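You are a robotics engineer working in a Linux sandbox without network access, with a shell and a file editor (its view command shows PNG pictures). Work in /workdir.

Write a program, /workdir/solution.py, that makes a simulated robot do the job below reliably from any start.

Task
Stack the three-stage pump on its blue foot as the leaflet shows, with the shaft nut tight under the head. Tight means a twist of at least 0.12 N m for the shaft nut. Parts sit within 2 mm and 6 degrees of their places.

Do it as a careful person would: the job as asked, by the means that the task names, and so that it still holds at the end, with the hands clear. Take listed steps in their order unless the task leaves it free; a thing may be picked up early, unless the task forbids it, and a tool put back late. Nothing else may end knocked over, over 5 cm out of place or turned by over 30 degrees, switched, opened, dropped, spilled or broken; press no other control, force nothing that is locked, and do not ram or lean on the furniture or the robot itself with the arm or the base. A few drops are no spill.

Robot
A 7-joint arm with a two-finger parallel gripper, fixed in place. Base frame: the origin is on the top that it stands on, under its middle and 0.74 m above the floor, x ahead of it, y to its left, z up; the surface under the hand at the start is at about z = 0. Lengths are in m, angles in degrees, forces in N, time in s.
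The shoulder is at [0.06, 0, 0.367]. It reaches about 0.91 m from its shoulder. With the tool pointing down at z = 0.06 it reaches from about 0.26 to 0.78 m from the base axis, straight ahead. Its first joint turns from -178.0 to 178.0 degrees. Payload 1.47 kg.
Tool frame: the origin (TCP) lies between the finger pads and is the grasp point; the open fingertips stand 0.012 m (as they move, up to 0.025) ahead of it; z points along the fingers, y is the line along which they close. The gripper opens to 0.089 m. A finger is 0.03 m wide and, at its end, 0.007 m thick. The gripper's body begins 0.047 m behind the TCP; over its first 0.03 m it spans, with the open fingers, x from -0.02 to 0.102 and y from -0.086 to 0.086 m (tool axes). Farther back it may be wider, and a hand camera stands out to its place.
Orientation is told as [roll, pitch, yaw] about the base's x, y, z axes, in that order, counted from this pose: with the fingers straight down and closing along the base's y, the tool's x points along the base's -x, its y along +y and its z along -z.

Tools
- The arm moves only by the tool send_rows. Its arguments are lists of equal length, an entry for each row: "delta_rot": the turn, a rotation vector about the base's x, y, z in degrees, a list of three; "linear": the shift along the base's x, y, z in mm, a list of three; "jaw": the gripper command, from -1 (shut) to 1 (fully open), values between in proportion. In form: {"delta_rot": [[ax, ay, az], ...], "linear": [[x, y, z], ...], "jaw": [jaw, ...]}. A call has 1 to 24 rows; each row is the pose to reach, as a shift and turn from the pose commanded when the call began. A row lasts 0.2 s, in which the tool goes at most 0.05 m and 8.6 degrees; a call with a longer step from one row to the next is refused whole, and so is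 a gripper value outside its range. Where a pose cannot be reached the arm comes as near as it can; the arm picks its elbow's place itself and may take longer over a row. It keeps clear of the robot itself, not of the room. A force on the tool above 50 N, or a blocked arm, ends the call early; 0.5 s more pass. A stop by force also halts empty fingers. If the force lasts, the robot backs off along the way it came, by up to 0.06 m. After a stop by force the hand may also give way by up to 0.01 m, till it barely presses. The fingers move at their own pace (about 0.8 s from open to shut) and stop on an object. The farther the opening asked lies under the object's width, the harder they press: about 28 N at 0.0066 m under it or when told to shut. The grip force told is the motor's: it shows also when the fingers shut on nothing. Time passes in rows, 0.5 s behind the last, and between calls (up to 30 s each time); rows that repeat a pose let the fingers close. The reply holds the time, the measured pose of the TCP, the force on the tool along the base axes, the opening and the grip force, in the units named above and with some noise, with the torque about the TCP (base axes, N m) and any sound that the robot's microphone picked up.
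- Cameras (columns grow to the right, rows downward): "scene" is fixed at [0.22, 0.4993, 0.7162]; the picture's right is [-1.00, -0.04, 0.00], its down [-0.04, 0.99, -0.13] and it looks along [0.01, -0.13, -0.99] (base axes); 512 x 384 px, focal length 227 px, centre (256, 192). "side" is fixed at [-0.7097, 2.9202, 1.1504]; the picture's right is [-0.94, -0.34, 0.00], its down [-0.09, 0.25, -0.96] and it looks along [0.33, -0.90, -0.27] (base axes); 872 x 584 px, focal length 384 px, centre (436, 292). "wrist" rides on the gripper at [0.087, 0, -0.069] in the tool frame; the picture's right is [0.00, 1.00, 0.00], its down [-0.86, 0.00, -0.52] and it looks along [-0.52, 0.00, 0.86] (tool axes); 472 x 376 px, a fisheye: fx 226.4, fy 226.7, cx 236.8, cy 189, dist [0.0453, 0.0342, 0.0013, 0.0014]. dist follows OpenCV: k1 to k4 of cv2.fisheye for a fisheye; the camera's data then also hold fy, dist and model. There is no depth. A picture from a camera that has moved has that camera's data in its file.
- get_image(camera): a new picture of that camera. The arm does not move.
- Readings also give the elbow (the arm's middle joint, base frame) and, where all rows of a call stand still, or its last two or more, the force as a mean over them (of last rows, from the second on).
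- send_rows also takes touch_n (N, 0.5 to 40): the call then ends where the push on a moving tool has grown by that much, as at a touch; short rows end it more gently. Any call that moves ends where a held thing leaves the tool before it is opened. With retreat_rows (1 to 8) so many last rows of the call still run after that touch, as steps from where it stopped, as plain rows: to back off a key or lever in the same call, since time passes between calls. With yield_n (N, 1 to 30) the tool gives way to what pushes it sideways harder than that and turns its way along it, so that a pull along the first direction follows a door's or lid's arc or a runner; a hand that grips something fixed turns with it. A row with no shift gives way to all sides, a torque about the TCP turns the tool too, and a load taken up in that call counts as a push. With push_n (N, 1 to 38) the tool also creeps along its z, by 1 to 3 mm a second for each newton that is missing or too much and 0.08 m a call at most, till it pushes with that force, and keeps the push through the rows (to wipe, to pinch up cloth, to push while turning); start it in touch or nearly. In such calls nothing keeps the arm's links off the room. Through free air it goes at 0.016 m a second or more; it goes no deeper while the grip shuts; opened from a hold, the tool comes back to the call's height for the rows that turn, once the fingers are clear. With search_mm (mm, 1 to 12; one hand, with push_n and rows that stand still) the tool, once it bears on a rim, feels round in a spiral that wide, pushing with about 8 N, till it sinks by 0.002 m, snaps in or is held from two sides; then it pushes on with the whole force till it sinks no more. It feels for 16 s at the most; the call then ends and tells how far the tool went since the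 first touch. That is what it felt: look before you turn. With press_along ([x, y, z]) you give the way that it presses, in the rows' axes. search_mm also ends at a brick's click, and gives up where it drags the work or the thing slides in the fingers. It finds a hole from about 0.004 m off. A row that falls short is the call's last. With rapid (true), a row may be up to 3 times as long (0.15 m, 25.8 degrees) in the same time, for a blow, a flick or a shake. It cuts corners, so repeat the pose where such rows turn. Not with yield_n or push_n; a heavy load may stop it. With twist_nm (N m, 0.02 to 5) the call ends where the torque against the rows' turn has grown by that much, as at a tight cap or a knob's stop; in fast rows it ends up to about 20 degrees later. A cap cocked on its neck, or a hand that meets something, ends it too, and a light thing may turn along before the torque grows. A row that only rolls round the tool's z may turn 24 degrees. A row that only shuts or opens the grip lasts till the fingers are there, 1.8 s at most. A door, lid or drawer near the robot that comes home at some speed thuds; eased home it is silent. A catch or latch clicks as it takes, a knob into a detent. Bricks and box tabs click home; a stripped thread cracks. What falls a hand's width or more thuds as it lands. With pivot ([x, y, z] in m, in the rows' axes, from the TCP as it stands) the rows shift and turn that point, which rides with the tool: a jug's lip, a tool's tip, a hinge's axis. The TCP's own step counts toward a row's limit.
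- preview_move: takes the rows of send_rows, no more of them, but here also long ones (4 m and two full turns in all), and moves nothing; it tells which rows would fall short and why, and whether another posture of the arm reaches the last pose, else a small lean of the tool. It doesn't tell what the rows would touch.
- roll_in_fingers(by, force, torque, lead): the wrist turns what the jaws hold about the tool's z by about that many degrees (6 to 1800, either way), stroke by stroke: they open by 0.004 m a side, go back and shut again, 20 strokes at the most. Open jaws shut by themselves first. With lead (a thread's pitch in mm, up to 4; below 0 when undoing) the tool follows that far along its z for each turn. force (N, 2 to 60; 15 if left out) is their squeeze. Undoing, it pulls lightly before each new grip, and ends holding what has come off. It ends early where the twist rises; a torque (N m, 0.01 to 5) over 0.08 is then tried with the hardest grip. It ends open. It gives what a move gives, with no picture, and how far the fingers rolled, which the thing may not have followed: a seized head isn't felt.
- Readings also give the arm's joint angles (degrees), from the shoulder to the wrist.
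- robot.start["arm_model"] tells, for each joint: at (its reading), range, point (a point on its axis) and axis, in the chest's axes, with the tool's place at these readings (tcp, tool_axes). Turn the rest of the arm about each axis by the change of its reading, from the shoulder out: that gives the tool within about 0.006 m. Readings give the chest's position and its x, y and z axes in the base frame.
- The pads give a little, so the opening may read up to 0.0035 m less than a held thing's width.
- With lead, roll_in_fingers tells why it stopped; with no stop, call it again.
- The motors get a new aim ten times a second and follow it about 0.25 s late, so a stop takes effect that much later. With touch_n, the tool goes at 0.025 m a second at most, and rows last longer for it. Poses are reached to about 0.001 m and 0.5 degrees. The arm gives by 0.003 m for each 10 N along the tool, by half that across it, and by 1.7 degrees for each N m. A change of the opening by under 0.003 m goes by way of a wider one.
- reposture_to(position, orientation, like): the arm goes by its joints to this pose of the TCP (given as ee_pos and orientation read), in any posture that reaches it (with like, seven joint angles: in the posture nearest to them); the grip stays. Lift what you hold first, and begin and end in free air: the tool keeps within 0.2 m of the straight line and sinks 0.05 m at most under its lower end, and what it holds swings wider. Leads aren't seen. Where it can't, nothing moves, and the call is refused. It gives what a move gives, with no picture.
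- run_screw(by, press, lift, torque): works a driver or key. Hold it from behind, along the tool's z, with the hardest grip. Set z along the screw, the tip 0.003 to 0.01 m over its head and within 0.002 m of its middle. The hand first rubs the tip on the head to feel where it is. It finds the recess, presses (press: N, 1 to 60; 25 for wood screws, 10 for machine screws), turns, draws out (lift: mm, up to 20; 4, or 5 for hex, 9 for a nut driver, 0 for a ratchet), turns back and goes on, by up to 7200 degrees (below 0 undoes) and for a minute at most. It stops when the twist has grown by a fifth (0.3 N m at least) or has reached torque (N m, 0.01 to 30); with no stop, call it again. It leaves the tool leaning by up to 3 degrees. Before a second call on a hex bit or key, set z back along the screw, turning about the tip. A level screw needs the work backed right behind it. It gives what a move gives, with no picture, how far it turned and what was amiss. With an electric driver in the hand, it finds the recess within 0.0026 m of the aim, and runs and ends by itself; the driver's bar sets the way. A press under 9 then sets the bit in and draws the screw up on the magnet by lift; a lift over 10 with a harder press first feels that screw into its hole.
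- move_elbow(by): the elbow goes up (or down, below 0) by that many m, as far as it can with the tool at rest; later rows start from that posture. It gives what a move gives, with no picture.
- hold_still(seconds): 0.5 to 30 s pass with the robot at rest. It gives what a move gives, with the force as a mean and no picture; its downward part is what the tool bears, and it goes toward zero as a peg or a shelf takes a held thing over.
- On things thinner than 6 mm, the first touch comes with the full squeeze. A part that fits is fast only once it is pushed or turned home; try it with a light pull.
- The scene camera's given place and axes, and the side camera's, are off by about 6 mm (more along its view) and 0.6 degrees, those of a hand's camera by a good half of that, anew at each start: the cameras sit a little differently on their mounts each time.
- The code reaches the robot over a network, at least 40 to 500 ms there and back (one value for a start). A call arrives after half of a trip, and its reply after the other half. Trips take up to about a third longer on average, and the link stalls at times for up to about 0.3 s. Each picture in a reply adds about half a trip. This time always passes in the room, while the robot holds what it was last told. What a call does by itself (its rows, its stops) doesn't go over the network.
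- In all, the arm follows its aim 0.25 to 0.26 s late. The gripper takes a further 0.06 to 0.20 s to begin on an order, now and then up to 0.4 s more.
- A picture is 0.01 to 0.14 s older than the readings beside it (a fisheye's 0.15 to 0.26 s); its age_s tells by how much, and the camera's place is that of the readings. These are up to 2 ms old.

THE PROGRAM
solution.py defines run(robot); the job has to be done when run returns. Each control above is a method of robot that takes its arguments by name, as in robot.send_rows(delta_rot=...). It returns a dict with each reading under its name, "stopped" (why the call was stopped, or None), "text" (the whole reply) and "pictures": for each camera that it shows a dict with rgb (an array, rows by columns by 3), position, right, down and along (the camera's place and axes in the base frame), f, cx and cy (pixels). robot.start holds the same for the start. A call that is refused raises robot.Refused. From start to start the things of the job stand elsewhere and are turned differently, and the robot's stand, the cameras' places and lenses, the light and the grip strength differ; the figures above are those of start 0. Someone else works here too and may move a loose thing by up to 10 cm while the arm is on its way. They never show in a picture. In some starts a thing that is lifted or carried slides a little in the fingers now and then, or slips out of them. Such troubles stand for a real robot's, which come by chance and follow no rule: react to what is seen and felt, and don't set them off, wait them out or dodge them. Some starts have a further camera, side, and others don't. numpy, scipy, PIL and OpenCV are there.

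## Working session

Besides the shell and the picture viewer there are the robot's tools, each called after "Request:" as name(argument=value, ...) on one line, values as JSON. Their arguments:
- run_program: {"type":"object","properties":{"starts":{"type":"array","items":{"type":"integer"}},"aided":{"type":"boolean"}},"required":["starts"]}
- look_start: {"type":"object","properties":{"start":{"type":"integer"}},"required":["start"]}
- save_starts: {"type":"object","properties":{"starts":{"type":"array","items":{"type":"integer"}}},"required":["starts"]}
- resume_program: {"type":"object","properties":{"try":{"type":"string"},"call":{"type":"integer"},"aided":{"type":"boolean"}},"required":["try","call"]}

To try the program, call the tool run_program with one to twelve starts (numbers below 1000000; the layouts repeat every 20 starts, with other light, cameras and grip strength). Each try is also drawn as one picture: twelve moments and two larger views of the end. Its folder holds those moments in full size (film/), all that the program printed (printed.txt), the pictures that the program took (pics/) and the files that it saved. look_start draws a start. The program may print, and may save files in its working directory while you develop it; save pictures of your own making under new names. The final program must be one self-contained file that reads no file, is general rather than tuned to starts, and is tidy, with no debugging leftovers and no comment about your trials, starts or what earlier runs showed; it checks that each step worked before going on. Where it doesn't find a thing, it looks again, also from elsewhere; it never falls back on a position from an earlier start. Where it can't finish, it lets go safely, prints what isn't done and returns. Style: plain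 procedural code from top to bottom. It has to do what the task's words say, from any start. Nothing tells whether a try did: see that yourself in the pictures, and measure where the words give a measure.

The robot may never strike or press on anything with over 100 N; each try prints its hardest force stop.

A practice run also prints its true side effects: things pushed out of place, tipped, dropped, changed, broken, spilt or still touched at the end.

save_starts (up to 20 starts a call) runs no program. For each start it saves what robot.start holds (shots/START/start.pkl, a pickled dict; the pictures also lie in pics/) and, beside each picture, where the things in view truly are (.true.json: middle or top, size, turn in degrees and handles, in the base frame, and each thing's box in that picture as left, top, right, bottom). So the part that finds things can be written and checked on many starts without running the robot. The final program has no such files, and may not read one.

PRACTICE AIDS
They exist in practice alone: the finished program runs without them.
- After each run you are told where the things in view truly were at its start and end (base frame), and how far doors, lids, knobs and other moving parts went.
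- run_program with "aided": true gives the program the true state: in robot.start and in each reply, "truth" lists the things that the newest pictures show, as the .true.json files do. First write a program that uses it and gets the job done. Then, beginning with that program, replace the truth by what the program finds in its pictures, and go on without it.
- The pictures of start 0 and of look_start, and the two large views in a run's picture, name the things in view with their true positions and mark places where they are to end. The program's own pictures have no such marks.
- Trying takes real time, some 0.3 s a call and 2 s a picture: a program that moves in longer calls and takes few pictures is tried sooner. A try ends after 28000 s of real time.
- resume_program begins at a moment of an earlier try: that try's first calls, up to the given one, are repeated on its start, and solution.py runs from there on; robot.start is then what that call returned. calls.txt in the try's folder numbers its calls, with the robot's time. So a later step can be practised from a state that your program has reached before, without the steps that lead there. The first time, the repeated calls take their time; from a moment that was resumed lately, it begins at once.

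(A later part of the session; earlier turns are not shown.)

```bash
cd /workdir; python3 -c "
import json,numpy as np,pickle
for s in range(20):
    d=pickle.load(open(f'shots/{s}/start.pkl','rb'))
    m=d['arm_model']
    sh=np.array(m['point'][1])+d['chest position']
    T={}
    for c in ['scene','wrist','side']:
        for t in json.load(open(f'shots/{s}/pics/000_{c}.true.json'))['things']:
            T[(t['name'],tuple(t['centre']))]=t
    r=[np.hypot(*(np.array(t['centre'])-sh)[:2]) for t in T.values() if t['name']!='leaflet']
    w=d['pictures']['wrist']
    print(s,d['chest position'],d['chest axes'],m['point'][0],m['point'][1],'r %.3f %.3f'%(min(r),max(r)),np.round(w['position']-d['ee_pos'],4),w['along'],w['right'],w['cx'],w['cy'])
"
```

```text
0 [0.0002, -0.0003, 0.367] [[1.0, 0.0, 0.0], [0.0, 1.0, 0.0], [0.0, 0.0, 1.0]] [0.06, 0.0, 0.0] [0.06, 0.0, 0.0] r 0.183 0.712 [-0.0868  0.0003  0.0686] [ 0.5187  0.0014 -0.8549] [5.0e-04 1.0e+00 1.9e-03] 236.8 189.0
1 [0.0001, 0.0, 0.3669] [[1.0, 0.0, 0.0], [0.0, 1.0, 0.0], [0.0, 0.0, 1.0]] [0.06, 0.0, 0.0] [0.06, 0.0, 0.0] r 0.162 0.772 [-0.0866  0.0001  0.0685] [ 5.185e-01  7.000e-04 -8.551e-01] [-1.2e-03  1.0e+00  1.0e-04] 236.8 189.0
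2 [0.0, -0.0001, 0.3671] [[1.0, 0.0004, 0.0], [-0.0004, 1.0, 0.0], [0.0, 0.0, 1.0]] [0.06, 0.0, 0.0] [0.06, 0.0, 0.0] r 0.252 0.688 [-0.0862  0.0002  0.0682] [ 0.517   0.0009 -0.8559] [-1.1e-03  1.0e+00  3.0e-04] 236.8 189.0
3 [-0.0001, -0.0001, 0.3672] [[1.0, 0.0, 0.0], [0.0, 1.0, 0.0], [0.0, 0.0, 1.0]] [0.06, 0.0, 0.0] [0.06, 0.0, 0.0] r 0.269 0.815 [-0.0872  0.0001  0.0683] [ 0.5171 -0.     -0.856 ] [-1.3e-03  1.0e+00 -7.0e-04] 236.8 189.0
4 [-0.0, -0.0002, 0.367] [[1.0, 0.0, 0.0], [0.0, 1.0, 0.0], [0.0, 0.0, 1.0]] [0.06, 0.0, 0.0] [0.06, 0.0, 0.0] r 0.339 0.839 [-0.0863  0.0003  0.0689] [ 5.163e-01  5.000e-04 -8.565e-01] [-5.e-04  1.e+00  3.e-04] 236.8 189.0
5 [-0.0001, -0.0001, 0.367] [[1.0, 0.0, 0.0], [0.0, 1.0, 0.0], [0.0, 0.0, 1.0]] [0.06, 0.0, 0.0] [0.06, 0.0, 0.0] r 0.304 0.789 [-0.0867 -0.0003  0.0681] [ 0.5165  0.001  -0.8563] [-1.e-03  1.e+00  6.e-04] 236.8 189.0
6 [0.0, -0.0001, 0.3671] [[1.0, 0.0004, 0.0], [-0.0004, 1.0, 0.0], [0.0, 0.0, 1.0]] [0.06, 0.0, 0.0] [0.06, 0.0, 0.0] r 0.244 0.713 [-0.0869  0.0005  0.0685] [ 5.175e-01 -5.000e-04 -8.556e-01] [-3.e-04  1.e+00 -8.e-04] 236.8 189.0
7 [0.0, 0.0, 0.367] [[1.0, 0.0004, 0.0], [-0.0004, 1.0, 0.0], [0.0, 0.0, 1.0]] [0.06, 0.0, 0.0] [0.06, 0.0, 0.0] r 0.233 0.798 [-0.0867  0.0006  0.0686] [ 5.177e-01  1.000e-04 -8.556e-01] [-9.e-04  1.e+00 -4.e-04] 236.8 189.0
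8 [-0.0001, -0.0, 0.3671] [[1.0, 0.0, 0.0], [0.0, 1.0, 0.0], [0.0, 0.0, 1.0]] [0.06, 0.0, 0.0] [0.06, 0.0, 0.0] r 0.225 0.829 [-0.0865 -0.0003  0.0688] [ 5.166e-01  1.000e-04 -8.563e-01] [-9.e-04  1.e+00 -4.e-04] 236.8 189.0
9 [0.0001, -0.0, 0.367] [[1.0, 0.0, 0.0], [0.0, 1.0, 0.0], [0.0, 0.0, 1.0]] [0.06, 0.0, 0.0] [0.06, 0.0, 0.0] r 0.293 0.801 [-0.0863  0.0005  0.0686] [ 0.5165 -0.0009 -0.8563] [-2.0e-04  1.0e+00 -1.2e-03] 236.8 189.0
10 [0.0001, -0.0, 0.3671] [[1.0, 0.0, 0.0], [0.0, 1.0, 0.0], [0.0, 0.0, 1.0]] [0.06, 0.0, 0.0] [0.06, 0.0, 0.0] r 0.223 0.676 [-0.0862  0.0003  0.0685] [ 5.164e-01  6.000e-04 -8.564e-01] [2.e-04 1.e+00 8.e-04] 236.8 189.0
11 [0.0, -0.0001, 0.367] [[1.0, 0.0004, 0.0], [-0.0004, 1.0, 0.0], [0.0, 0.0, 1.0]] [0.06, 0.0, 0.0] [0.06, 0.0, 0.0] r 0.181 0.703 [-0.087  -0.0003  0.0683] [ 0.5171 -0.001  -0.8559] [-2.0e-04  1.0e+00 -1.2e-03] 236.8 189.0
12 [0.0001, 0.0, 0.3668] [[1.0, 0.0, 0.0], [0.0, 1.0, 0.0], [0.0, 0.0, 1.0]] [0.06, 0.0, 0.0] [0.06, 0.0, 0.0] r 0.218 0.801 [-0.0865 -0.0002  0.0686] [ 5.161e-01  7.000e-04 -8.565e-01] [-0.0013  1.      0.    ] 236.8 189.0
13 [0.0002, 0.0, 0.367] [[1.0, 0.0, 0.0], [0.0, 1.0, 0.0], [0.0, 0.0, 1.0]] [0.06, 0.0, 0.0] [0.06, 0.0, 0.0] r 0.231 0.826 [-0.0856 -0.0002  0.0678] [ 5.172e-01  3.000e-04 -8.559e-01] [7.e-04 1.e+00 8.e-04] 236.8 189.0
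14 [-0.0001, -0.0002, 0.3668] [[1.0, 0.0, 0.0], [0.0, 1.0, 0.0], [0.0, 0.0, 1.0]] [0.06, 0.0, 0.0] [0.06, 0.0, 0.0] r 0.168 0.793 [-0.087  -0.0005  0.0681] [ 5.164e-01  7.000e-04 -8.564e-01] [-6.e-04  1.e+00  4.e-04] 236.8 189.0
15 [-0.0001, 0.0002, 0.3671] [[1.0, 0.0, 0.0], [0.0, 1.0, 0.0], [0.0, 0.0, 1.0]] [0.06, 0.0, 0.0] [0.06, 0.0, 0.0] r 0.244 0.764 [-0.0864 -0.0003  0.0686] [ 5.175e-01 -8.000e-04 -8.557e-01] [ 9.e-04  1.e+00 -4.e-04] 236.8 189.0
16 [0.0001, 0.0001, 0.3672] [[1.0, -0.0004, 0.0], [0.0004, 1.0, 0.0], [0.0, 0.0, 1.0]] [0.06, 0.0, 0.0] [0.06, 0.0, 0.0] r 0.299 0.802 [-0.0867 -0.0003  0.0676] [ 5.181e-01  2.000e-04 -8.553e-01] [-0.e+00  1.e+00  3.e-04] 236.8 189.0
17 [-0.0, 0.0, 0.3669] [[1.0, 0.0004, 0.0], [-0.0004, 1.0, 0.0], [0.0, 0.0, 1.0]] [0.06, 0.0, 0.0] [0.06, 0.0, 0.0] r 0.207 0.738 [-0.0871 -0.0007  0.0683] [ 0.5171  0.0013 -0.856 ] [-8.e-04  1.e+00  1.e-03] 236.8 189.0
18 [-0.0001, -0.0, 0.3671] [[1.0, 0.0, 0.0], [0.0, 1.0, 0.0], [0.0, 0.0, 1.0]] [0.06, 0.0, 0.0] [0.06, 0.0, 0.0] r 0.240 0.753 [-0.0865  0.0002  0.0685] [ 0.5174 -0.0009 -0.8558] [ 8.e-04  1.e+00 -6.e-04] 236.8 189.0
19 [-0.0, 0.0001, 0.3669] [[1.0, -0.0002, 0.0], [0.0002, 1.0, 0.0], [0.0, 0.0, 1.0]] [0.06, 0.0, 0.0] [0.06, 0.0, 0.0] r 0.168 0.738 [-0.087   0.0003  0.068 ] [ 0.5186 -0.0024 -0.855 ] [ 0.0015  1.     -0.0019] 236.8 189.0
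```

View /workdir/runs/002_start1/pics/000_scene.png

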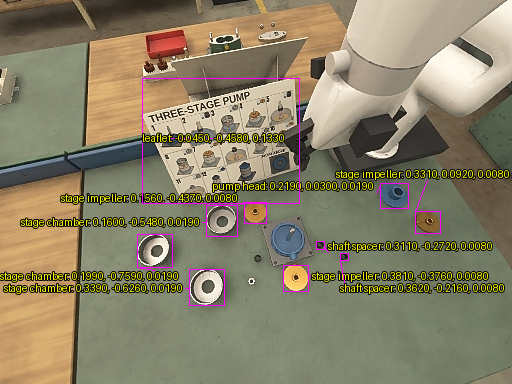

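```bash
cd /workdir; cat > devlib.py <<'EOF'
import numpy as np, cv2, pickle
from scipy.spatial.transform import Rotation as Rot
R0=np.diag([-1.,1.,-1.])
def Rof(o): return Rot.from_euler('xyz',o,degrees=True).as_matrix()@R0
def ori(R): return Rot.from_matrix(R@R0.T).as_euler('xyz',degrees=True).tolist()
def down(yaw): return Rof([0,0,yaw])
CAMP=np.array([0.087,0,-0.069]); 
CAMR=np.array([[0,1,0],[-0.856,0,-0.517],[-0.517,0,0.856]]).T
def tool_for_cam(pos,along,dn):
    a=np.array(along,float);a/=np.linalg.norm(a)
    d=np.array(dn,float);d-=a*(a@d);d/=np.linalg.norm(d)
    C=np.array([np.cross(d,a),d,a]).T
    R=C@CAMR.T
    R=Rot.from_matrix(R).as_matrix()
    return np.array(pos)-R@CAMP,R
class Arm:
    def __init__(s,robot):
        s.r=robot; s.last=robot.start; s.sync(); s.jaw=1.0; s.n=0; s.log=[]
    def sync(s):
        s.p=np.array(s.last['ee_pos']); s.R=Rof(s.last['orientation'])
    def mp(s): return np.array(s.last['ee_pos'])
    def mR(s): return Rof(s.last['orientation'])
    def go(s,p=None,R=None,jaw=None,step=0.04,hold=0,**kw):
        p=s.p if p is None else np.array(p,float); R=s.R if R is None else R
        if jaw is not None: s.jaw=jaw
        while True:
            d=p-s.p; rv=Rot.from_matrix(R@s.R.T).as_rotvec(degrees=True)
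            n=max(1,int(np.ceil(np.linalg.norm(d)/step)),int(np.ceil(np.linalg.norm(rv)/8)))
            m=min(n,24-hold)
            fr=[(i+1)/n for i in range(m)]+[m/n]*hold
            s.last=s.r.send_rows(delta_rot=[(rv*f).tolist() for f in fr],linear=[(d*f*1000).tolist() for f in fr],jaw=[s.jaw]*len(fr),**kw)
            if s.last['stopped']:
                print('STOP',s.last['stopped']); s.sync(); return s.last
            s.p=s.p+d*m/n; s.R=Rot.from_rotvec(rv*m/n,degrees=True).as_matrix()@s.R
            if m==n: return s.last
    def rep(s,p,R,like=None):
        kw={} if like is None else {'like':list(like)}
        s.last=s.r.reposture_to(position=list(map(float,p)),orientation=ori(R),**kw)
        s.p=np.array(p,float); s.R=R
        return s.last
    def pic(s,name,cam='wrist'):
        r=s.r.get_image(camera=cam)
        pickle.dump(r,open(name+'.pkl','wb'))
        return r
EOF
cat > solution.py <<'EOF'
import sys,os
print(os.getcwd(), os.listdir('.'), os.path.exists('/workdir/devlib.py'))
EOF
cat devlib.py >> solution.py
cat >> solution.py <<'EOF'
def run(robot):
    a=Arm(robot)
    print(robot.start.get('truth'))
    c=np.array([0.341,0.628,0.133]); n=np.array([0.07,-0.81,0.59]); ex=np.array([1,0.087,0]); up=np.cross(n,ex)
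    for k,(u,v,d) in enumerate([(0,0.02,0.27),(-0.12,0.06,0.17),(0,0.06,0.17),(0.12,0.06,0.17),(0.12,-0.04,0.17),(0,-0.04,0.17),(-0.12,-0.04,0.17)]):
        p,R=tool_for_cam(c+ex*u+up*v+n*d,-n,up)
        r=a.go(p,R,hold=2)
        print(r['text']); print(list(r.keys()), list(r.get('pictures',{})))
        r=a.pic(f'leaf{k}')
    print(r['text']); print(list(r.keys()))
EOF
```

```text
(no output)
```

Request:
run_program(starts=[9], aided=true)

```text
start 9: the program ran to its end; ended at 20 s after 14 calls; force stops 0; side effects: none; picture: runs/003_start9/film.png
truly, at the start (base frame, m): shaft spacer middle [0.549, 0.264, 0.008], turned -108.0 degrees; stage chamber middle [0.301, 0.407, 0.019], turned 6.0 degrees; stage impeller middle [0.446, 0.16, 0.008], turned -33.0 degrees; shaft spacer middle [0.556, 0.363, 0.008], turned 119.0 degrees; stage chamber middle [0.142, 0.381, 0.019], turned 97.0 degrees; stage impeller middle [0.648, 0.506, 0.008], turned -132.0 degrees; shaft spacer middle [0.325, 0.196, 0.008], turned -65.0 degrees; stage chamber middle [0.195, 0.26, 0.019], turned 0.0 degrees; stage impeller middle [0.754, 0.401, 0.008], turned 98.0 degrees; pump head middle [0.67, 0.269, 0.019], turned 52.0 degrees; shaft nut middle [0.379, 0.43, 0.008], turned -106.0 degrees; leaflet middle [0.341, 0.628, 0.133], turned 5.0 degrees
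truly, at the end (base frame, m): shaft spacer middle [0.549, 0.264, 0.008], turned -108.0 degrees; stage chamber middle [0.301, 0.407, 0.019], turned 6.0 degrees; stage impeller middle [0.446, 0.16, 0.008], turned -33.0 degrees; shaft spacer middle [0.556, 0.363, 0.008], turned 119.0 degrees; stage chamber middle [0.142, 0.381, 0.019], turned 97.0 degrees; stage impeller middle [0.648, 0.506, 0.008], turned -132.0 degrees; shaft spacer middle [0.325, 0.196, 0.008], turned -65.0 degrees; stage chamber middle [0.195, 0.26, 0.019], turned 0.0 degrees; stage impeller middle [0.754, 0.401, 0.008], turned 98.0 degrees; pump head middle [0.67, 0.269, 0.019], turned 52.0 degrees; shaft nut middle [0.379, 0.43, 0.008], turned -106.0 degrees; leaflet middle [0.341, 0.628, 0.133], turned 5.0 degrees
0, 0.0, 0.0], [0.0, 1.0, 0.0], [0.0, 0.0, 1.0]]
['stopped', 'text', 'time_s', 'ee_pos', 'orientation', 'contact_force', 'moment', 'opening', 'grasp_force', 'joint angles', 'elbow', 'out of reach, approached as far as the arm can', "joints allow a turn about the tool's z of", 'chest position', 'chest axes', 'truth', 'pictures'] []
time_s: 14.1
ee_pos: [0.3399, 0.5734, 0.1722]
orientation: [0.1, -23.0, 94.9]
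contact_force: [0.4, 0.2, -0.8]
mean force: [-0.3, -0.1, 0.0]
moment: [0.02, -0.01, -0.01]
opening: 0.0889
grasp_force: 0.1
joint angles: [1.2, 93.9, 93.5, 99.9, -95.7, 71.2, -173.7]
elbow: [0.3511, 0.059, 0.3525]
joints allow a turn about the tool's z of: [350.0, 0.0]
chest position: [0.0001, -0.0, 0.367]
chest axes: [[1.0, 0.0, 0.0], [0.0, 1.0, 0.0], [0.0, 0.0, 1.0]]
['stopped', 'text', 'time_s', 'ee_pos', 'orientation', 'contact_force', 'mean force', 'moment', 'opening', 'grasp_force', 'joint angles', 'elbow', "joints allow a turn about the tool's z of", 'chest position', 'chest axes', 'truth', 'pictures'] []
time_s: 16.5
ee_pos: [0.2195, 0.5623, 0.1714]
orientation: [-0.1, -23.0, 94.8]
contact_force: [-0.3, -0.3, 0.1]
mean force: [-0.17, 0.31, -0.35]
moment: [-0.01, 0.0, -0.01]
opening: 0.0889
grasp_force: 0.2
joint angles: [2.5, 92.5, 92.0, 114.8, -100.5, 71.7, -156.4]
elbow: [0.3501, 0.0663, 0.3595]
joints allow a turn about the tool's z of: [330.0, -20.0]
chest position: [0.0001, -0.0, 0.367]
chest axes: [[1.0, 0.0, 0.0], [0.0, 1.0, 0.0], [0.0, 0.0, 1.0]]
['stopped', 'text', 'time_s', 'ee_pos', 'orientation', 'contact_force', 'mean force', 'moment', 'opening', 'grasp_force', 'joint angles', 'elbow', "joints allow a turn about the tool's z of", 'chest position', 'chest axes', 'truth', 'pictures'] []
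time_s: 19.0
ee_pos: [0.0995, 0.5505, 0.1731]
orientation: [-0.1, -23.0, 94.8]
contact_force: [-0.3, -0.9, -0.4]
mean force: [-0.64, -0.12, -0.3]
moment: [0.02, 0.01, 0.03]
opening: 0.0889
grasp_force: 0.0
joint angles: [10.1, 90.7, 91.9, 123.2, -104.2, 74.2, -139.7]
elbow: [0.339, 0.1031, 0.3669]
joints allow a turn about the tool's z of: [320.0, -30.0]
chest position: [0.0001, -0.0, 0.367]
chest axes: [[1.0, 0.0, 0.0], [0.0, 1.0, 0.0], [0.0, 0.0, 1.0]]
['stopped', 'text', 'time_s', 'ee_pos', 'orientation', 'contact_force', 'mean force', 'moment', 'opening', 'grasp_force', 'joint angles', 'elbow', "joints allow a turn about the tool's z of", 'chest position', 'chest axes', 'truth', 'pictures'] []
taken
['stopped', 'text', 'taken', 'truth', 'pictures']
```

```bash
cd /workdir; ls -R runs/003_start9; head -c 2500 runs/003_start9/printed.txt; cat runs/003_start9/calls.txt; python3 -c "
import pickle,cv2,numpy as np,glob
ims=[]
for k in range(7):
    r=pickle.load(open(glob.glob(f'runs/003_start9/**/leaf{k}.pkl',recursive=True)[0],'rb'))
    im=r['pictures']['wrist']['rgb'][::-1,::-1,::-1]
    ims.append(cv2.resize(im,None,fx=2,fy=2,interpolation=cv2.INTER_CUBIC))
cv2.imwrite('tmp/a.png',cv2.resize(ims[0],None,fx=1.6,fy=1.6,interpolation=cv2.INTER_CUBIC))
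cv2.imwrite('tmp/b.png',np.vstack([np.hstack([ims[1],ims[3]]),np.hstack([ims[6],ims[4]])]))
"
```

```text
runs/003_start9:
calls.txt
film
film.png
leaf0.pkl
leaf1.pkl
leaf2.pkl
leaf3.pkl
leaf4.pkl
leaf5.pkl
leaf6.pkl
pics
printed.txt
solution.py

runs/003_start9/film:
00_0s.png
01_0s.png
02_7s.png
03_7s.png
04_7s.png
05_12s.png
06_12s.png
07_17s.png
08_17s.png
09_17s.png
10_20s.png
11_20s.png

runs/003_start9/pics:
000_scene.json
000_scene.png
000_side.json
000_side.png
000_wrist.json
000_wrist.png
002_wrist.json
002_wrist.png
005_wrist.json
005_wrist.png
007_wrist.json
007_wrist.png
010_wrist.json
010_wrist.png
012_wrist.json
012_wrist.png
014_wrist.json
014_wrist.png
017_wrist.json
017_wrist.png
/workdir/runs/003_start9 ['.link', 'solution.py', 'printed.txt', 'pics'] True
[{'name': 'shaft spacer', 'centre': [0.549, 0.264, 0.008], 'size': [0.021, 0.021, 0.016], 'yaw': -108.0, 'tilt': 0, 'foot_top_z': [0.0, 0.016]}, {'name': 'stage chamber', 'centre': [0.301, 0.407, 0.019], 'size': [0.091, 0.091, 0.038], 'yaw': 6.0, 'tilt': 0, 'foot_top_z': [0.0, 0.038]}, {'name': 'stage impeller', 'centre': [0.446, 0.16, 0.008], 'size': [0.071, 0.072, 0.016], 'yaw': -33.0, 'tilt': 0, 'foot_top_z': [0.0, 0.016]}, {'name': 'shaft spacer', 'centre': [0.556, 0.363, 0.008], 'size': [0.021, 0.021, 0.016], 'yaw': 119.0, 'tilt': 0, 'foot_top_z': [0.0, 0.016]}, {'name': 'stage chamber', 'centre': [0.142, 0.381, 0.019], 'size': [0.091, 0.091, 0.038], 'yaw': 97.0, 'tilt': 0, 'foot_top_z': [0.0, 0.038]}, {'name': 'stage impeller', 'centre': [0.648, 0.506, 0.008], 'size': [0.071, 0.072, 0.016], 'yaw': -132.0, 'tilt': 0, 'foot_top_z': [0.0, 0.016]}, {'name': 'shaft spacer', 'centre': [0.325, 0.196, 0.008], 'size': [0.021, 0.021, 0.016], 'yaw': -65.0, 'tilt': 0, 'foot_top_z': [0.0, 0.016]}, {'name':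 'stage chamber', 'centre': [0.195, 0.26, 0.019], 'size': [0.091, 0.091, 0.038], 'yaw': 0.0, 'tilt': 0, 'foot_top_z': [0.0, 0.038]}, {'name': 'stage impeller', 'centre': [0.754, 0.401, 0.008], 'size': [0.071, 0.072, 0.016], 'yaw': 98.0, 'tilt': 0, 'foot_top_z': [0.0, 0.016]}, {'name': 'pump head', 'centre': [0.67, 0.269, 0.019], 'size': [0.091, 0.091, 0.038], 'yaw': 52.0, 'tilt': 0, 'foot_top_z': [0.0, 0.038]}, {'name': 'shaft nut', 'centre': [0.379, 0.43, 0.008], 'size': [0.017, 0.02, 0.015], 'yaw': -106.0, 'tilt': 0, 'foot_top_z': [0.0, 0.015]}, {'name': 'leaflet', 'centre': [0.341, 0.628, 0.133], 'size': [0.42, 0.193, 0.265], 'yaw': 5.0, 'tilt': 0, 'foot_top_z': [0.0, 0.265]}]
time_s: 3.9
ee_pos: [0.3486, 0.5282, 0.2801]
orientation: [0.1, -23.0, 94.6]
contact_force: [0.0, -0.3, -0.2]
mean force: [0.51, -0.63, -0.21]
moment: [-0.02, -0.02, 0.02]
opening: 0.0889
grasp_force: 0.1
joint angles: [-7.2, 78.3, 97.9, 105.2, -78.4, 71.5, -175.1]
elbow: [0.3491, 0.0165, 0.4302]
joints allow a turn about the tool's z of: [360.0, 0.0]
chest position: [0.0001, -0.0, 0.367]
chest axes: [[1.0, -0.0001, 0.0], [0.0001, 1.0, 0.0], [0.0, 0.0, 1.0]]
['stopped', 'text', 'time_s', 'ee_pos', 'orientation', 'contact_force', 'mean force', 'moment', 'opening', 'grasp_force', 'joint angles', 'elbow', "joints allow a turn about the tool's z of", 'chest position', 'chest axes', 'truth', 'pictures'] []
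time_s: 1 3.9 s send_rows
2 4.2 s get_image
3 6.6 s send_rows
4 6.9 s get_image
5 9.5 s send_rows
6 9.8 s get_image
7 11.8 s send_rows
8 12.1 s get_image
9 14.1 s send_rows
10 14.4 s get_image
11 16.5 s send_rows
12 16.8 s get_image
13 19.0 s send_rows
14 19.4 s get_image
```

View /workdir/tmp/a.png

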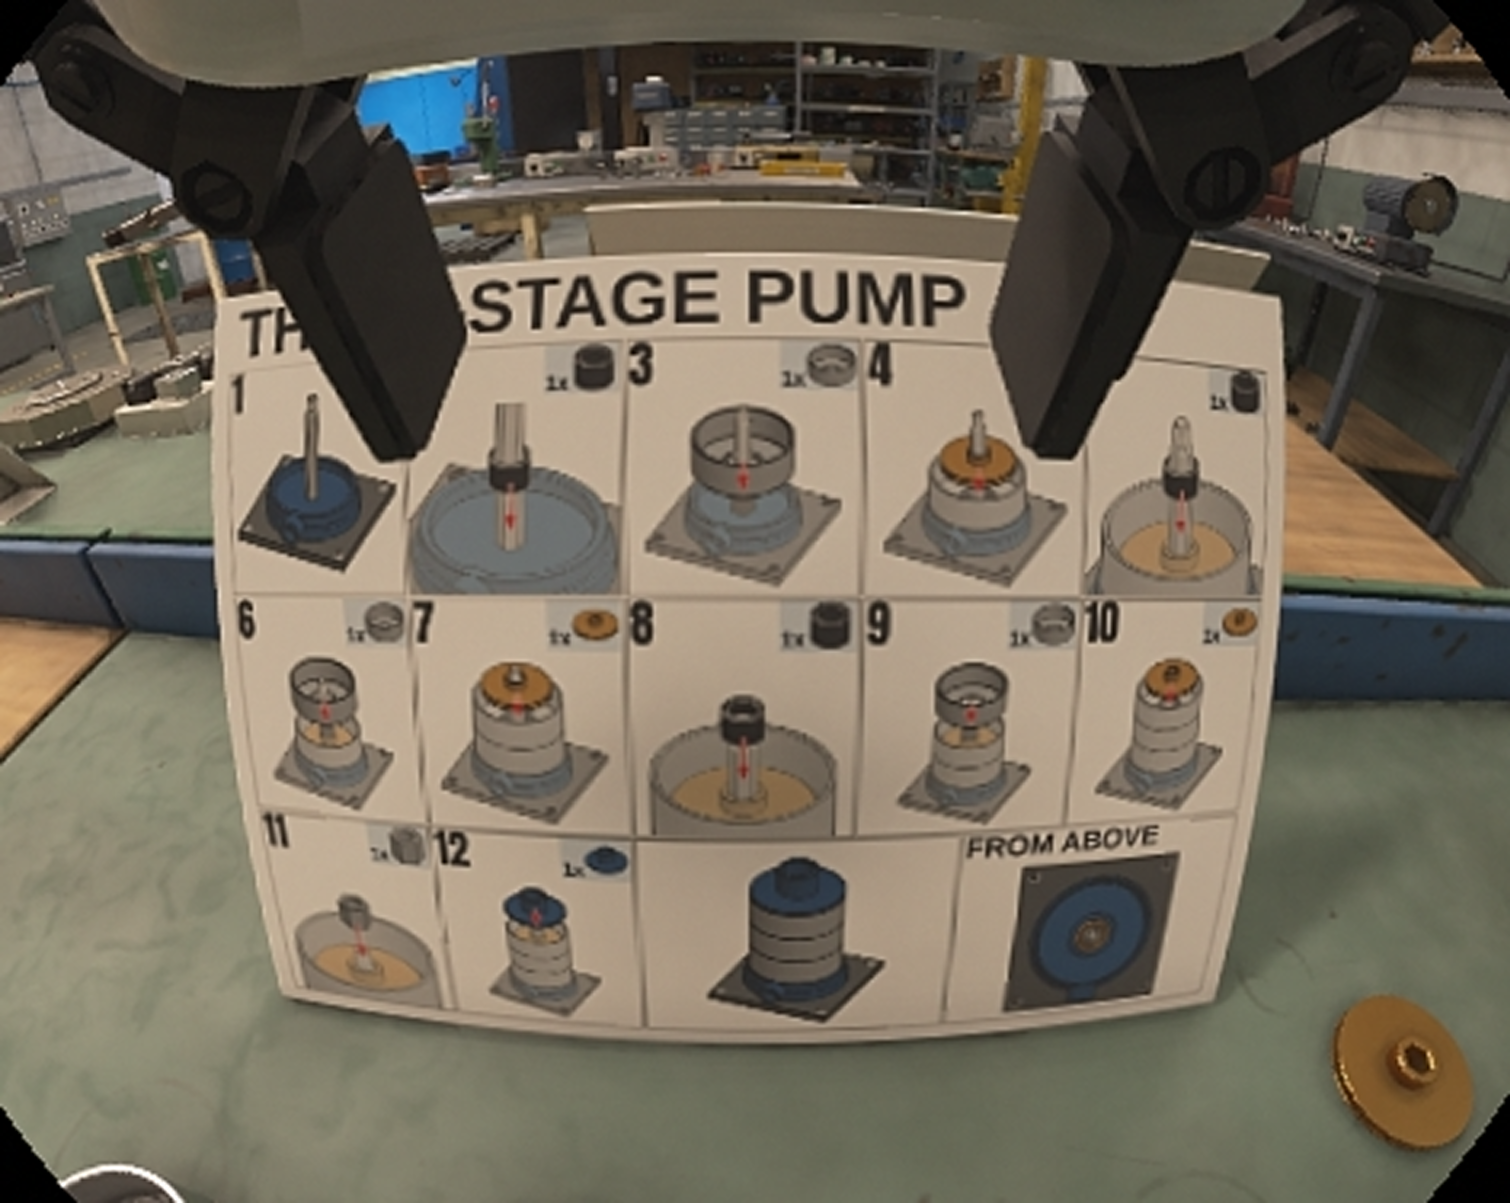

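View /workdir/tmp/b.png

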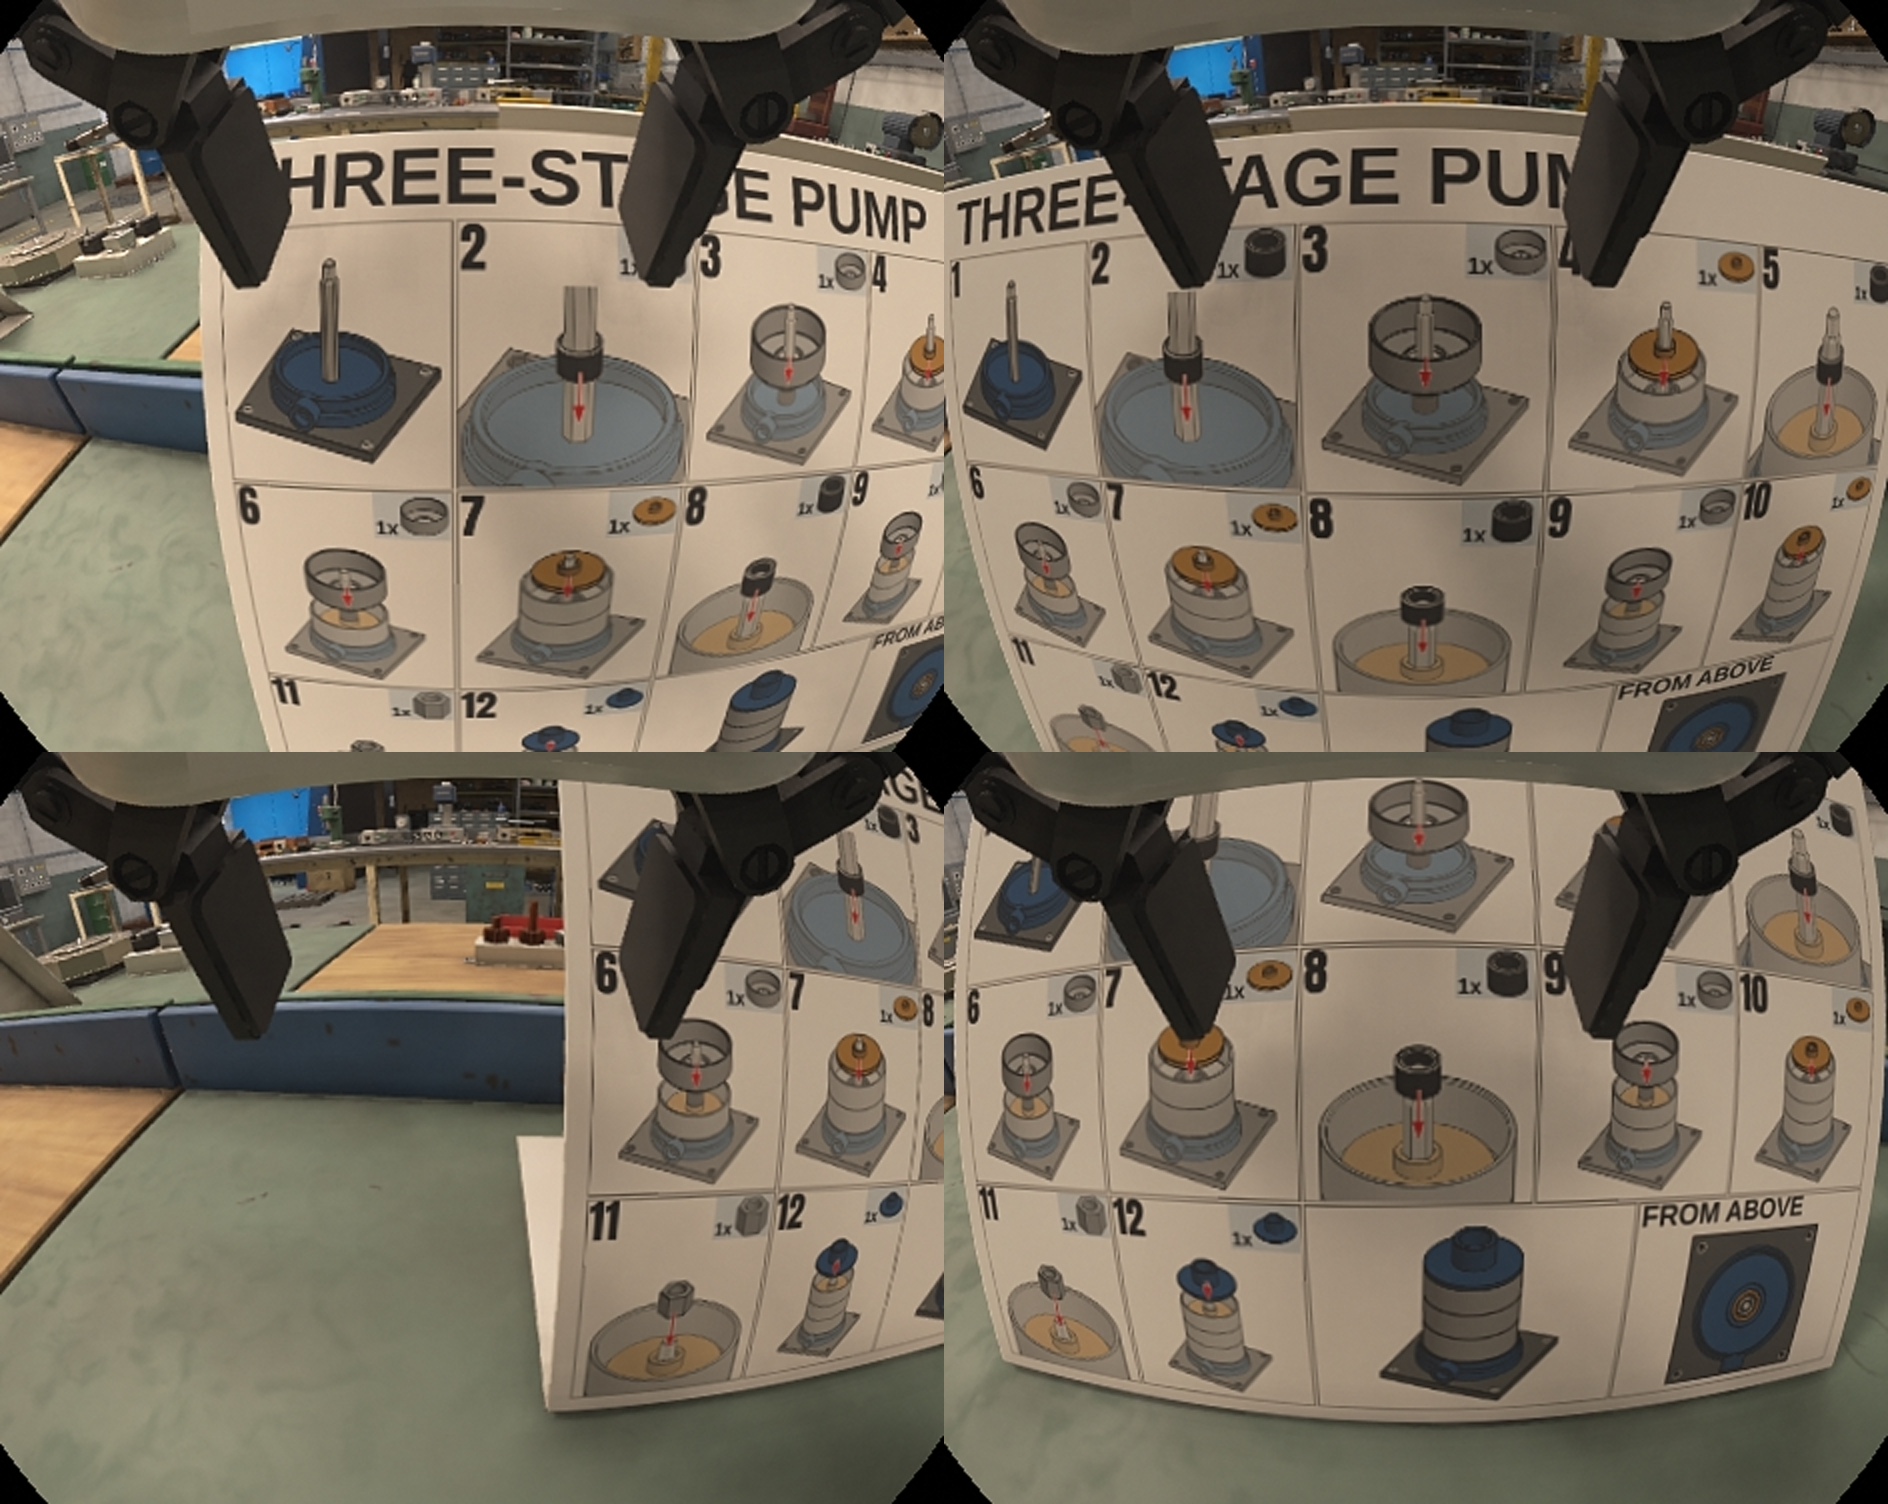

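```bash
cd /workdir; cat >> devlib.py <<'EOF'
def axes(p): return np.array([p['right'],p['down'],p['along']],float)
def project(p,X):
    q=(np.asarray(X,float)-p['position'])@axes(p).T
    if 'dist' in p:
        r=np.hypot(q[...,0],q[...,1])+1e-12; t=np.arctan2(r,q[...,2]); k=p['dist']; t2=t*t
        s=t*(1+t2*(k[0]+t2*(k[1]+t2*(k[2]+t2*k[3]))))/r
        return np.stack([p['cx']+p['f']*q[...,0]*s,p['cy']+p['fy']*q[...,1]*s],-1)
    return np.stack([p['cx']+p['f']*q[...,0]/q[...,2],p['cy']+p['f']*q[...,1]/q[...,2]],-1)
def ray(p,uv):
    uv=np.asarray(uv,float)
    x=(uv[...,0]-p['cx'])/p['f']; y=(uv[...,1]-p['cy'])/p.get('fy',p['f'])
    if 'dist' in p:
        d=np.hypot(x,y)+1e-12; t=d.copy(); k=p['dist']
        for _ in range(12):
            t2=t*t; t=d/(1+t2*(k[0]+t2*(k[1]+t2*(k[2]+t2*k[3]))))
        v=np.stack([x/d*np.sin(t),y/d*np.sin(t),np.cos(t)],-1)
    else:
        v=np.stack([x,y,np.ones_like(x)],-1); v/=np.linalg.norm(v,axis=-1,keepdims=True)
    return v@axes(p)
def hit(p,uv,z):
    v=ray(p,uv); return p['position']+v*((z-p['position'][2])/v[...,2])[...,None]
def ortho(p,c,z,half,res):
    g=np.arange(-half,half+1e-9,res); X,Y=np.meshgrid(c[0]+g,c[1]-g)
    uv=project(p,np.stack([X,Y,np.full_like(X,z)],-1)).astype(np.float32)
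    return cv2.remap(p['rgb'],uv[...,0],uv[...,1],cv2.INTER_CUBIC)
EOF
python3 -c "
from devlib import *
for s in range(20):
  d=pickle.load(open(f'shots/{s}/start.pkl','rb'))
  out=[]
  for c in ['scene','wrist']:
    p=d['pictures'][c]
    hsv=cv2.cvtColor(p['rgb'],cv2.COLOR_RGB2HSV)
    m=((hsv[...,0]>95)&(hsv[...,0]<120)&(hsv[...,1]>70)&(hsv[...,2]>60)).astype(np.uint8)
    n,l,st,ce=cv2.connectedComponentsWithStats(cv2.morphologyEx(m,cv2.MORPH_CLOSE,np.ones((3,3))))
    out.append([(np.round(hit(p,ce[i],0.025)[:2],3).tolist(),int(st[i,4])) for i in range(1,n) if st[i,4]>150 and np.linalg.norm(hit(p,ce[i],0.025))<0.75])
  print(s,out)
"
```

```text
0 [[([0.194, 0.127], 527), ([0.329, 0.261], 795)], [([0.189, 0.142], 750), ([0.322, 0.268], 1196)]]
1 [[([0.241, 0.011], 486), ([0.289, -0.373], 804)], [([0.212, 0.013], 816), ([0.234, -0.352], 175), ([0.266, -0.365], 177)]]
2 [[([0.538, -0.071], 361)], [([0.528, -0.065], 1023), ([0.582, -0.394], 345)]]
3 [[([0.437, 0.341], 570)], [([0.429, 0.323], 2084)]]
4 [[([0.433, 0.332], 649)], [([0.42, 0.324], 1534)]]
5 [[([0.43, 0.341], 914)], [([0.431, 0.33], 2526)]]
6 [[([0.569, 0.469], 431), ([0.489, -0.072], 350)], [([0.467, -0.077], 1898), ([0.514, 0.511], 2023), ([0.618, -0.292], 750), ([0.749, 0.001], 167)]]
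7 [[([0.438, -0.112], 221), ([-0.193, 0.082], 302), ([0.274, -0.456], 577)], [([0.275, -0.458], 1329), ([0.434, -0.114], 1345)]]
8 [[([0.42, 0.336], 510)], [([0.434, 0.324], 1659)]]
9 [[([0.677, 0.282], 371), ([0.446, 0.336], 654)], [([0.427, 0.332], 1410), ([0.65, 0.28], 382)]]
10 [[([0.555, -0.231], 189), ([0.387, 0.076], 530)], [([0.402, 0.062], 1531), ([0.565, -0.258], 1006), ([0.683, 0.141], 175)]]
11 [[([0.556, -0.354], 174), ([0.506, -0.018], 655)], [([0.499, -0.044], 1425), ([0.545, -0.394], 1074)]]
12 [[([0.384, 0.338], 1085)], [([0.375, 0.326], 1446)]]
13 [[([0.182, 0.707], 651), ([0.485, 0.233], 307)], [([0.486, 0.214], 1477)]]
14 [[([0.468, -0.15], 279), ([0.453, 0.477], 1293)], [([0.48, 0.478], 2515), ([0.464, -0.144], 1743)]]
15 [[([0.392, 0.338], 1234), ([0.088, 0.65], 190), ([0.495, 0.556], 200)], [([0.374, 0.33], 1505)]]
16 [[([0.191, -0.237], 245), ([0.261, 0.284], 299), ([-0.036, -0.253], 193)], [([0.299, -0.224], 156), ([0.278, 0.238], 1351), ([0.412, -0.23], 344), ([0.512, 0.207], 1560)]]
17 [[([0.428, -0.016], 495)], [([0.425, -0.042], 1595)]]
18 [[([0.675, 0.123], 329), ([0.332, 0.287], 775)], [([0.046, 0.731], 664), ([0.198, 0.686], 183), ([0.324, 0.282], 1591)]]
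19 [[([0.344, -0.323], 196)], [([0.322, -0.327], 1833)]]
```

```bash
cd /workdir; cat > solution.py <<'EOF'
import sys; sys.path.insert(0,'/workdir')
from devlib import *
def run(robot):
    a=Arm(robot)
    def view(name,c,yaw,h,off=0.0):
        R=down(yaw); p=np.array([c[0],c[1],h])-R[:,0]*(0.087-off)
        a.go([a.p[0],a.p[1],0.2]); a.go([p[0],p[1],0.2],R); r=a.go(p,R,hold=2); print(name,r['ee_pos'],np.round(p,4),r['joint angles'])
        a.pic(name)
    a.go([0.3,0.3,0.3],down(-100))
    view('spacer_t',(0.325,0.196),-100+0,0.2)
    view('spacer_t',(0.325,0.196),-190+0,0.06)
    view('imp_t',(0.446,0.16),-190+0,0.04)
    view('imp_o',(0.446,0.16),-190+0,0.04,0.087)
    view('spacer_t2',(0.549,0.264),-80,0.03)
    view('spacer_o',(0.549,0.264),-80,0.03,0.087)
    view('head_t',(0.67,0.269),-100,0.04)
    view('head_o',(0.67,0.269),-100,0.06,0.087)
    view('ch_t',(0.195,0.26),-150,0.06)
    view('ch_o',(0.195,0.26),-150,0.06,0.087)
    view('nut_t',(0.379,0.43),-160,0.06)
    view('foot_t',(0.427,0.332),-160,0.17)
    view('foot_t2',(0.427,0.332),-160,0.13)
    view('foot_o',(0.427,0.332),-160,0.17,0.087)
    view('foot_o2',(0.427,0.332),-70,0.17,0.087)
    view('foot_o3',(0.427,0.332),-70,0.10,0.15)
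    view('foot_o4',(0.427,0.332),-160,0.10,0.15)
EOF
```

```text
(no output)
```

Request:
run_program(starts=[9], aided=true)

```text
start 9: the program ran to its end; ended at 108 s after 69 calls; force stops 0; side effects: none; picture: runs/004_start9/film.png
truly, at the start (base frame, m): shaft spacer middle [0.549, 0.264, 0.008], turned -108.0 degrees; stage chamber middle [0.301, 0.407, 0.019], turned 6.0 degrees; stage impeller middle [0.446, 0.16, 0.008], turned -33.0 degrees; shaft spacer middle [0.556, 0.363, 0.008], turned 119.0 degrees; stage chamber middle [0.142, 0.381, 0.019], turned 97.0 degrees; stage impeller middle [0.648, 0.506, 0.008], turned -132.0 degrees; shaft spacer middle [0.325, 0.196, 0.008], turned -65.0 degrees; stage chamber middle [0.195, 0.26, 0.019], turned 0.0 degrees; stage impeller middle [0.754, 0.401, 0.008], turned 98.0 degrees; pump head middle [0.67, 0.269, 0.019], turned 52.0 degrees; shaft nut middle [0.379, 0.43, 0.008], turned -106.0 degrees; leaflet middle [0.341, 0.628, 0.133], turned 5.0 degrees
truly, at the end (base frame, m): shaft spacer middle [0.549, 0.264, 0.008], turned -108.0 degrees; stage chamber middle [0.301, 0.407, 0.019], turned 6.0 degrees; stage impeller middle [0.446, 0.16, 0.008], turned -33.0 degrees; shaft spacer middle [0.556, 0.363, 0.008], turned 119.0 degrees; stage chamber middle [0.142, 0.381, 0.019], turned 97.0 degrees; stage impeller middle [0.648, 0.506, 0.008], turned -132.0 degrees; shaft spacer middle [0.325, 0.196, 0.008], turned -65.0 degrees; stage chamber middle [0.195, 0.26, 0.019], turned 0.0 degrees; stage impeller middle [0.754, 0.401, 0.008], turned 98.0 degrees; pump head middle [0.67, 0.269, 0.019], turned 52.0 degrees; shaft nut middle [0.379, 0.43, 0.008], turned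 -106.0 degrees; leaflet middle [0.341, 0.628, 0.133], turned 5.0 degrees
spacer_t [0.3113, 0.1105, 0.2002] [0.3099 0.1103 0.2   ] [34.9, -27.7, -12.7, 165.5, -8.8, 41.9, -49.8]
spacer_t [0.2392, 0.2111, 0.0627] [0.2393 0.2111 0.06  ] [32.6, 10.6, 10.1, 165.4, -25.8, 4.6, 78.3]
imp_t [0.3608, 0.1779, 0.038] [0.3603 0.1751 0.04  ] [18.7, 23.1, 6.9, 150.6, -23.7, 7.0, 58.5]
imp_o [0.4437, 0.162, 0.041] [0.446 0.16  0.04 ] [9.4, 28.5, 10.4, 137.7, -19.9, 15.0, 47.8]
spacer_t2 [0.5606, 0.1792, 0.0306] [0.5641 0.1783 0.03  ] [0.5, 44.3, 18.7, 110.5, -27.3, 29.7, -61.5]
spacer_o [0.5475, 0.2648, 0.0309] [0.549 0.264 0.03 ] [8.9, 47.5, 20.3, 104.5, -28.1, 33.2, -52.8]
head_t [0.6535, 0.1826, 0.0399] [0.6549 0.1833 0.04  ] [3.5, 55.1, 16.9, 86.2, -21.1, 41.9, -50.7]
head_o [0.671, 0.2728, 0.0605] [0.67  0.269 0.06 ] [12.7, 61.9, 17.7, 68.9, -20.0, 52.1, -46.3]
ch_t [0.1196, 0.2155, 0.1166] [0.1197 0.2165 0.06  ] [51.9, -18.6, 33.0, 177.1, 28.6, 21.3, 26.6]
ch_o [0.1937, 0.2625, 0.1168] [0.195 0.26  0.06 ] [35.0, -3.9, 29.5, 164.5, 5.5, 19.1, 29.2]
nut_t [0.2979, 0.3988, 0.1168] [0.2972 0.4002 0.06  ] [35.2, 22.4, 23.1, 129.5, -16.8, 30.8, 51.3]
foot_t [0.3478, 0.3011, 0.2273] [0.3452 0.3022 0.17  ] [23.5, -1.9, 22.7, 136.8, 1.2, 45.0, 25.4]
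foot_t2 [0.3472, 0.3024, 0.1866] [0.3452 0.3022 0.13  ] [23.5, 3.7, 22.8, 138.8, -2.1, 37.8, 28.0]
foot_o [0.4293, 0.3321, 0.2274] [0.427 0.332 0.17 ] [22.2, 12.8, 20.6, 119.3, -5.8, 48.8, 26.2]
foot_o2 [0.4296, 0.3314, 0.2286] [0.427 0.332 0.17 ] [15.0, 13.4, 28.0, 119.3, -8.2, 49.1, -62.1]
foot_o3 [0.4068, 0.3915, 0.1594] [0.4055 0.3912 0.1   ] [23.1, 26.0, 26.7, 115.4, -17.0, 42.2, -49.7]
foot_o4 [0.4869, 0.3541, 0.1593] [0.4862 0.3535 0.1   ] [27.4, 29.2, 13.5, 107.5, -9.3, 44.4, 25.7]
```

```bash
cd /workdir; cat > mont.py <<'EOF'
import sys,pickle,cv2,numpy as np
def mont(ims,cols,out,labels=None):
    h=max(i.shape[0] for i in ims); w=max(i.shape[1] for i in ims)
    rows=(len(ims)+cols-1)//cols
    M=np.zeros((rows*h,cols*w,3),np.uint8)
    for k,i in enumerate(ims):
        if i.ndim==2: i=np.dstack([i]*3)
        i=np.ascontiguousarray(i[:,:,::-1]).astype(np.uint8)
        if labels: cv2.putText(i,str(labels[k]),(4,16),0,0.55,(0,0,255),2)
        M[k//cols*h:k//cols*h+i.shape[0],k%cols*w:k%cols*w+i.shape[1]]=i
    cv2.imwrite(out,M)
def load(d,n,cam='wrist'): return pickle.load(open(f'{d}/{n}.pkl','rb'))['pictures'][cam]
if __name__=='__main__':
    d=sys.argv[1]; sc=float(sys.argv[2]); cols=int(sys.argv[3]); names=sys.argv[4:]
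    mont([cv2.resize(load(d,n)['rgb'],None,fx=sc,fy=sc,interpolation=cv2.INTER_CUBIC) for n in names],cols,'tmp/m.png',names)
EOF
python3 mont.py runs/004_start9 1.4 3 spacer_t2 spacer_o imp_t imp_o head_t head_o ch_t ch_o nut_t; cp tmp/m.png tmp/a.png;  python3 mont.py runs/004_start9 1.4 3 foot_t foot_t2 foot_o foot_o2 foot_o3 foot_o4
```

```text
(no output)
```

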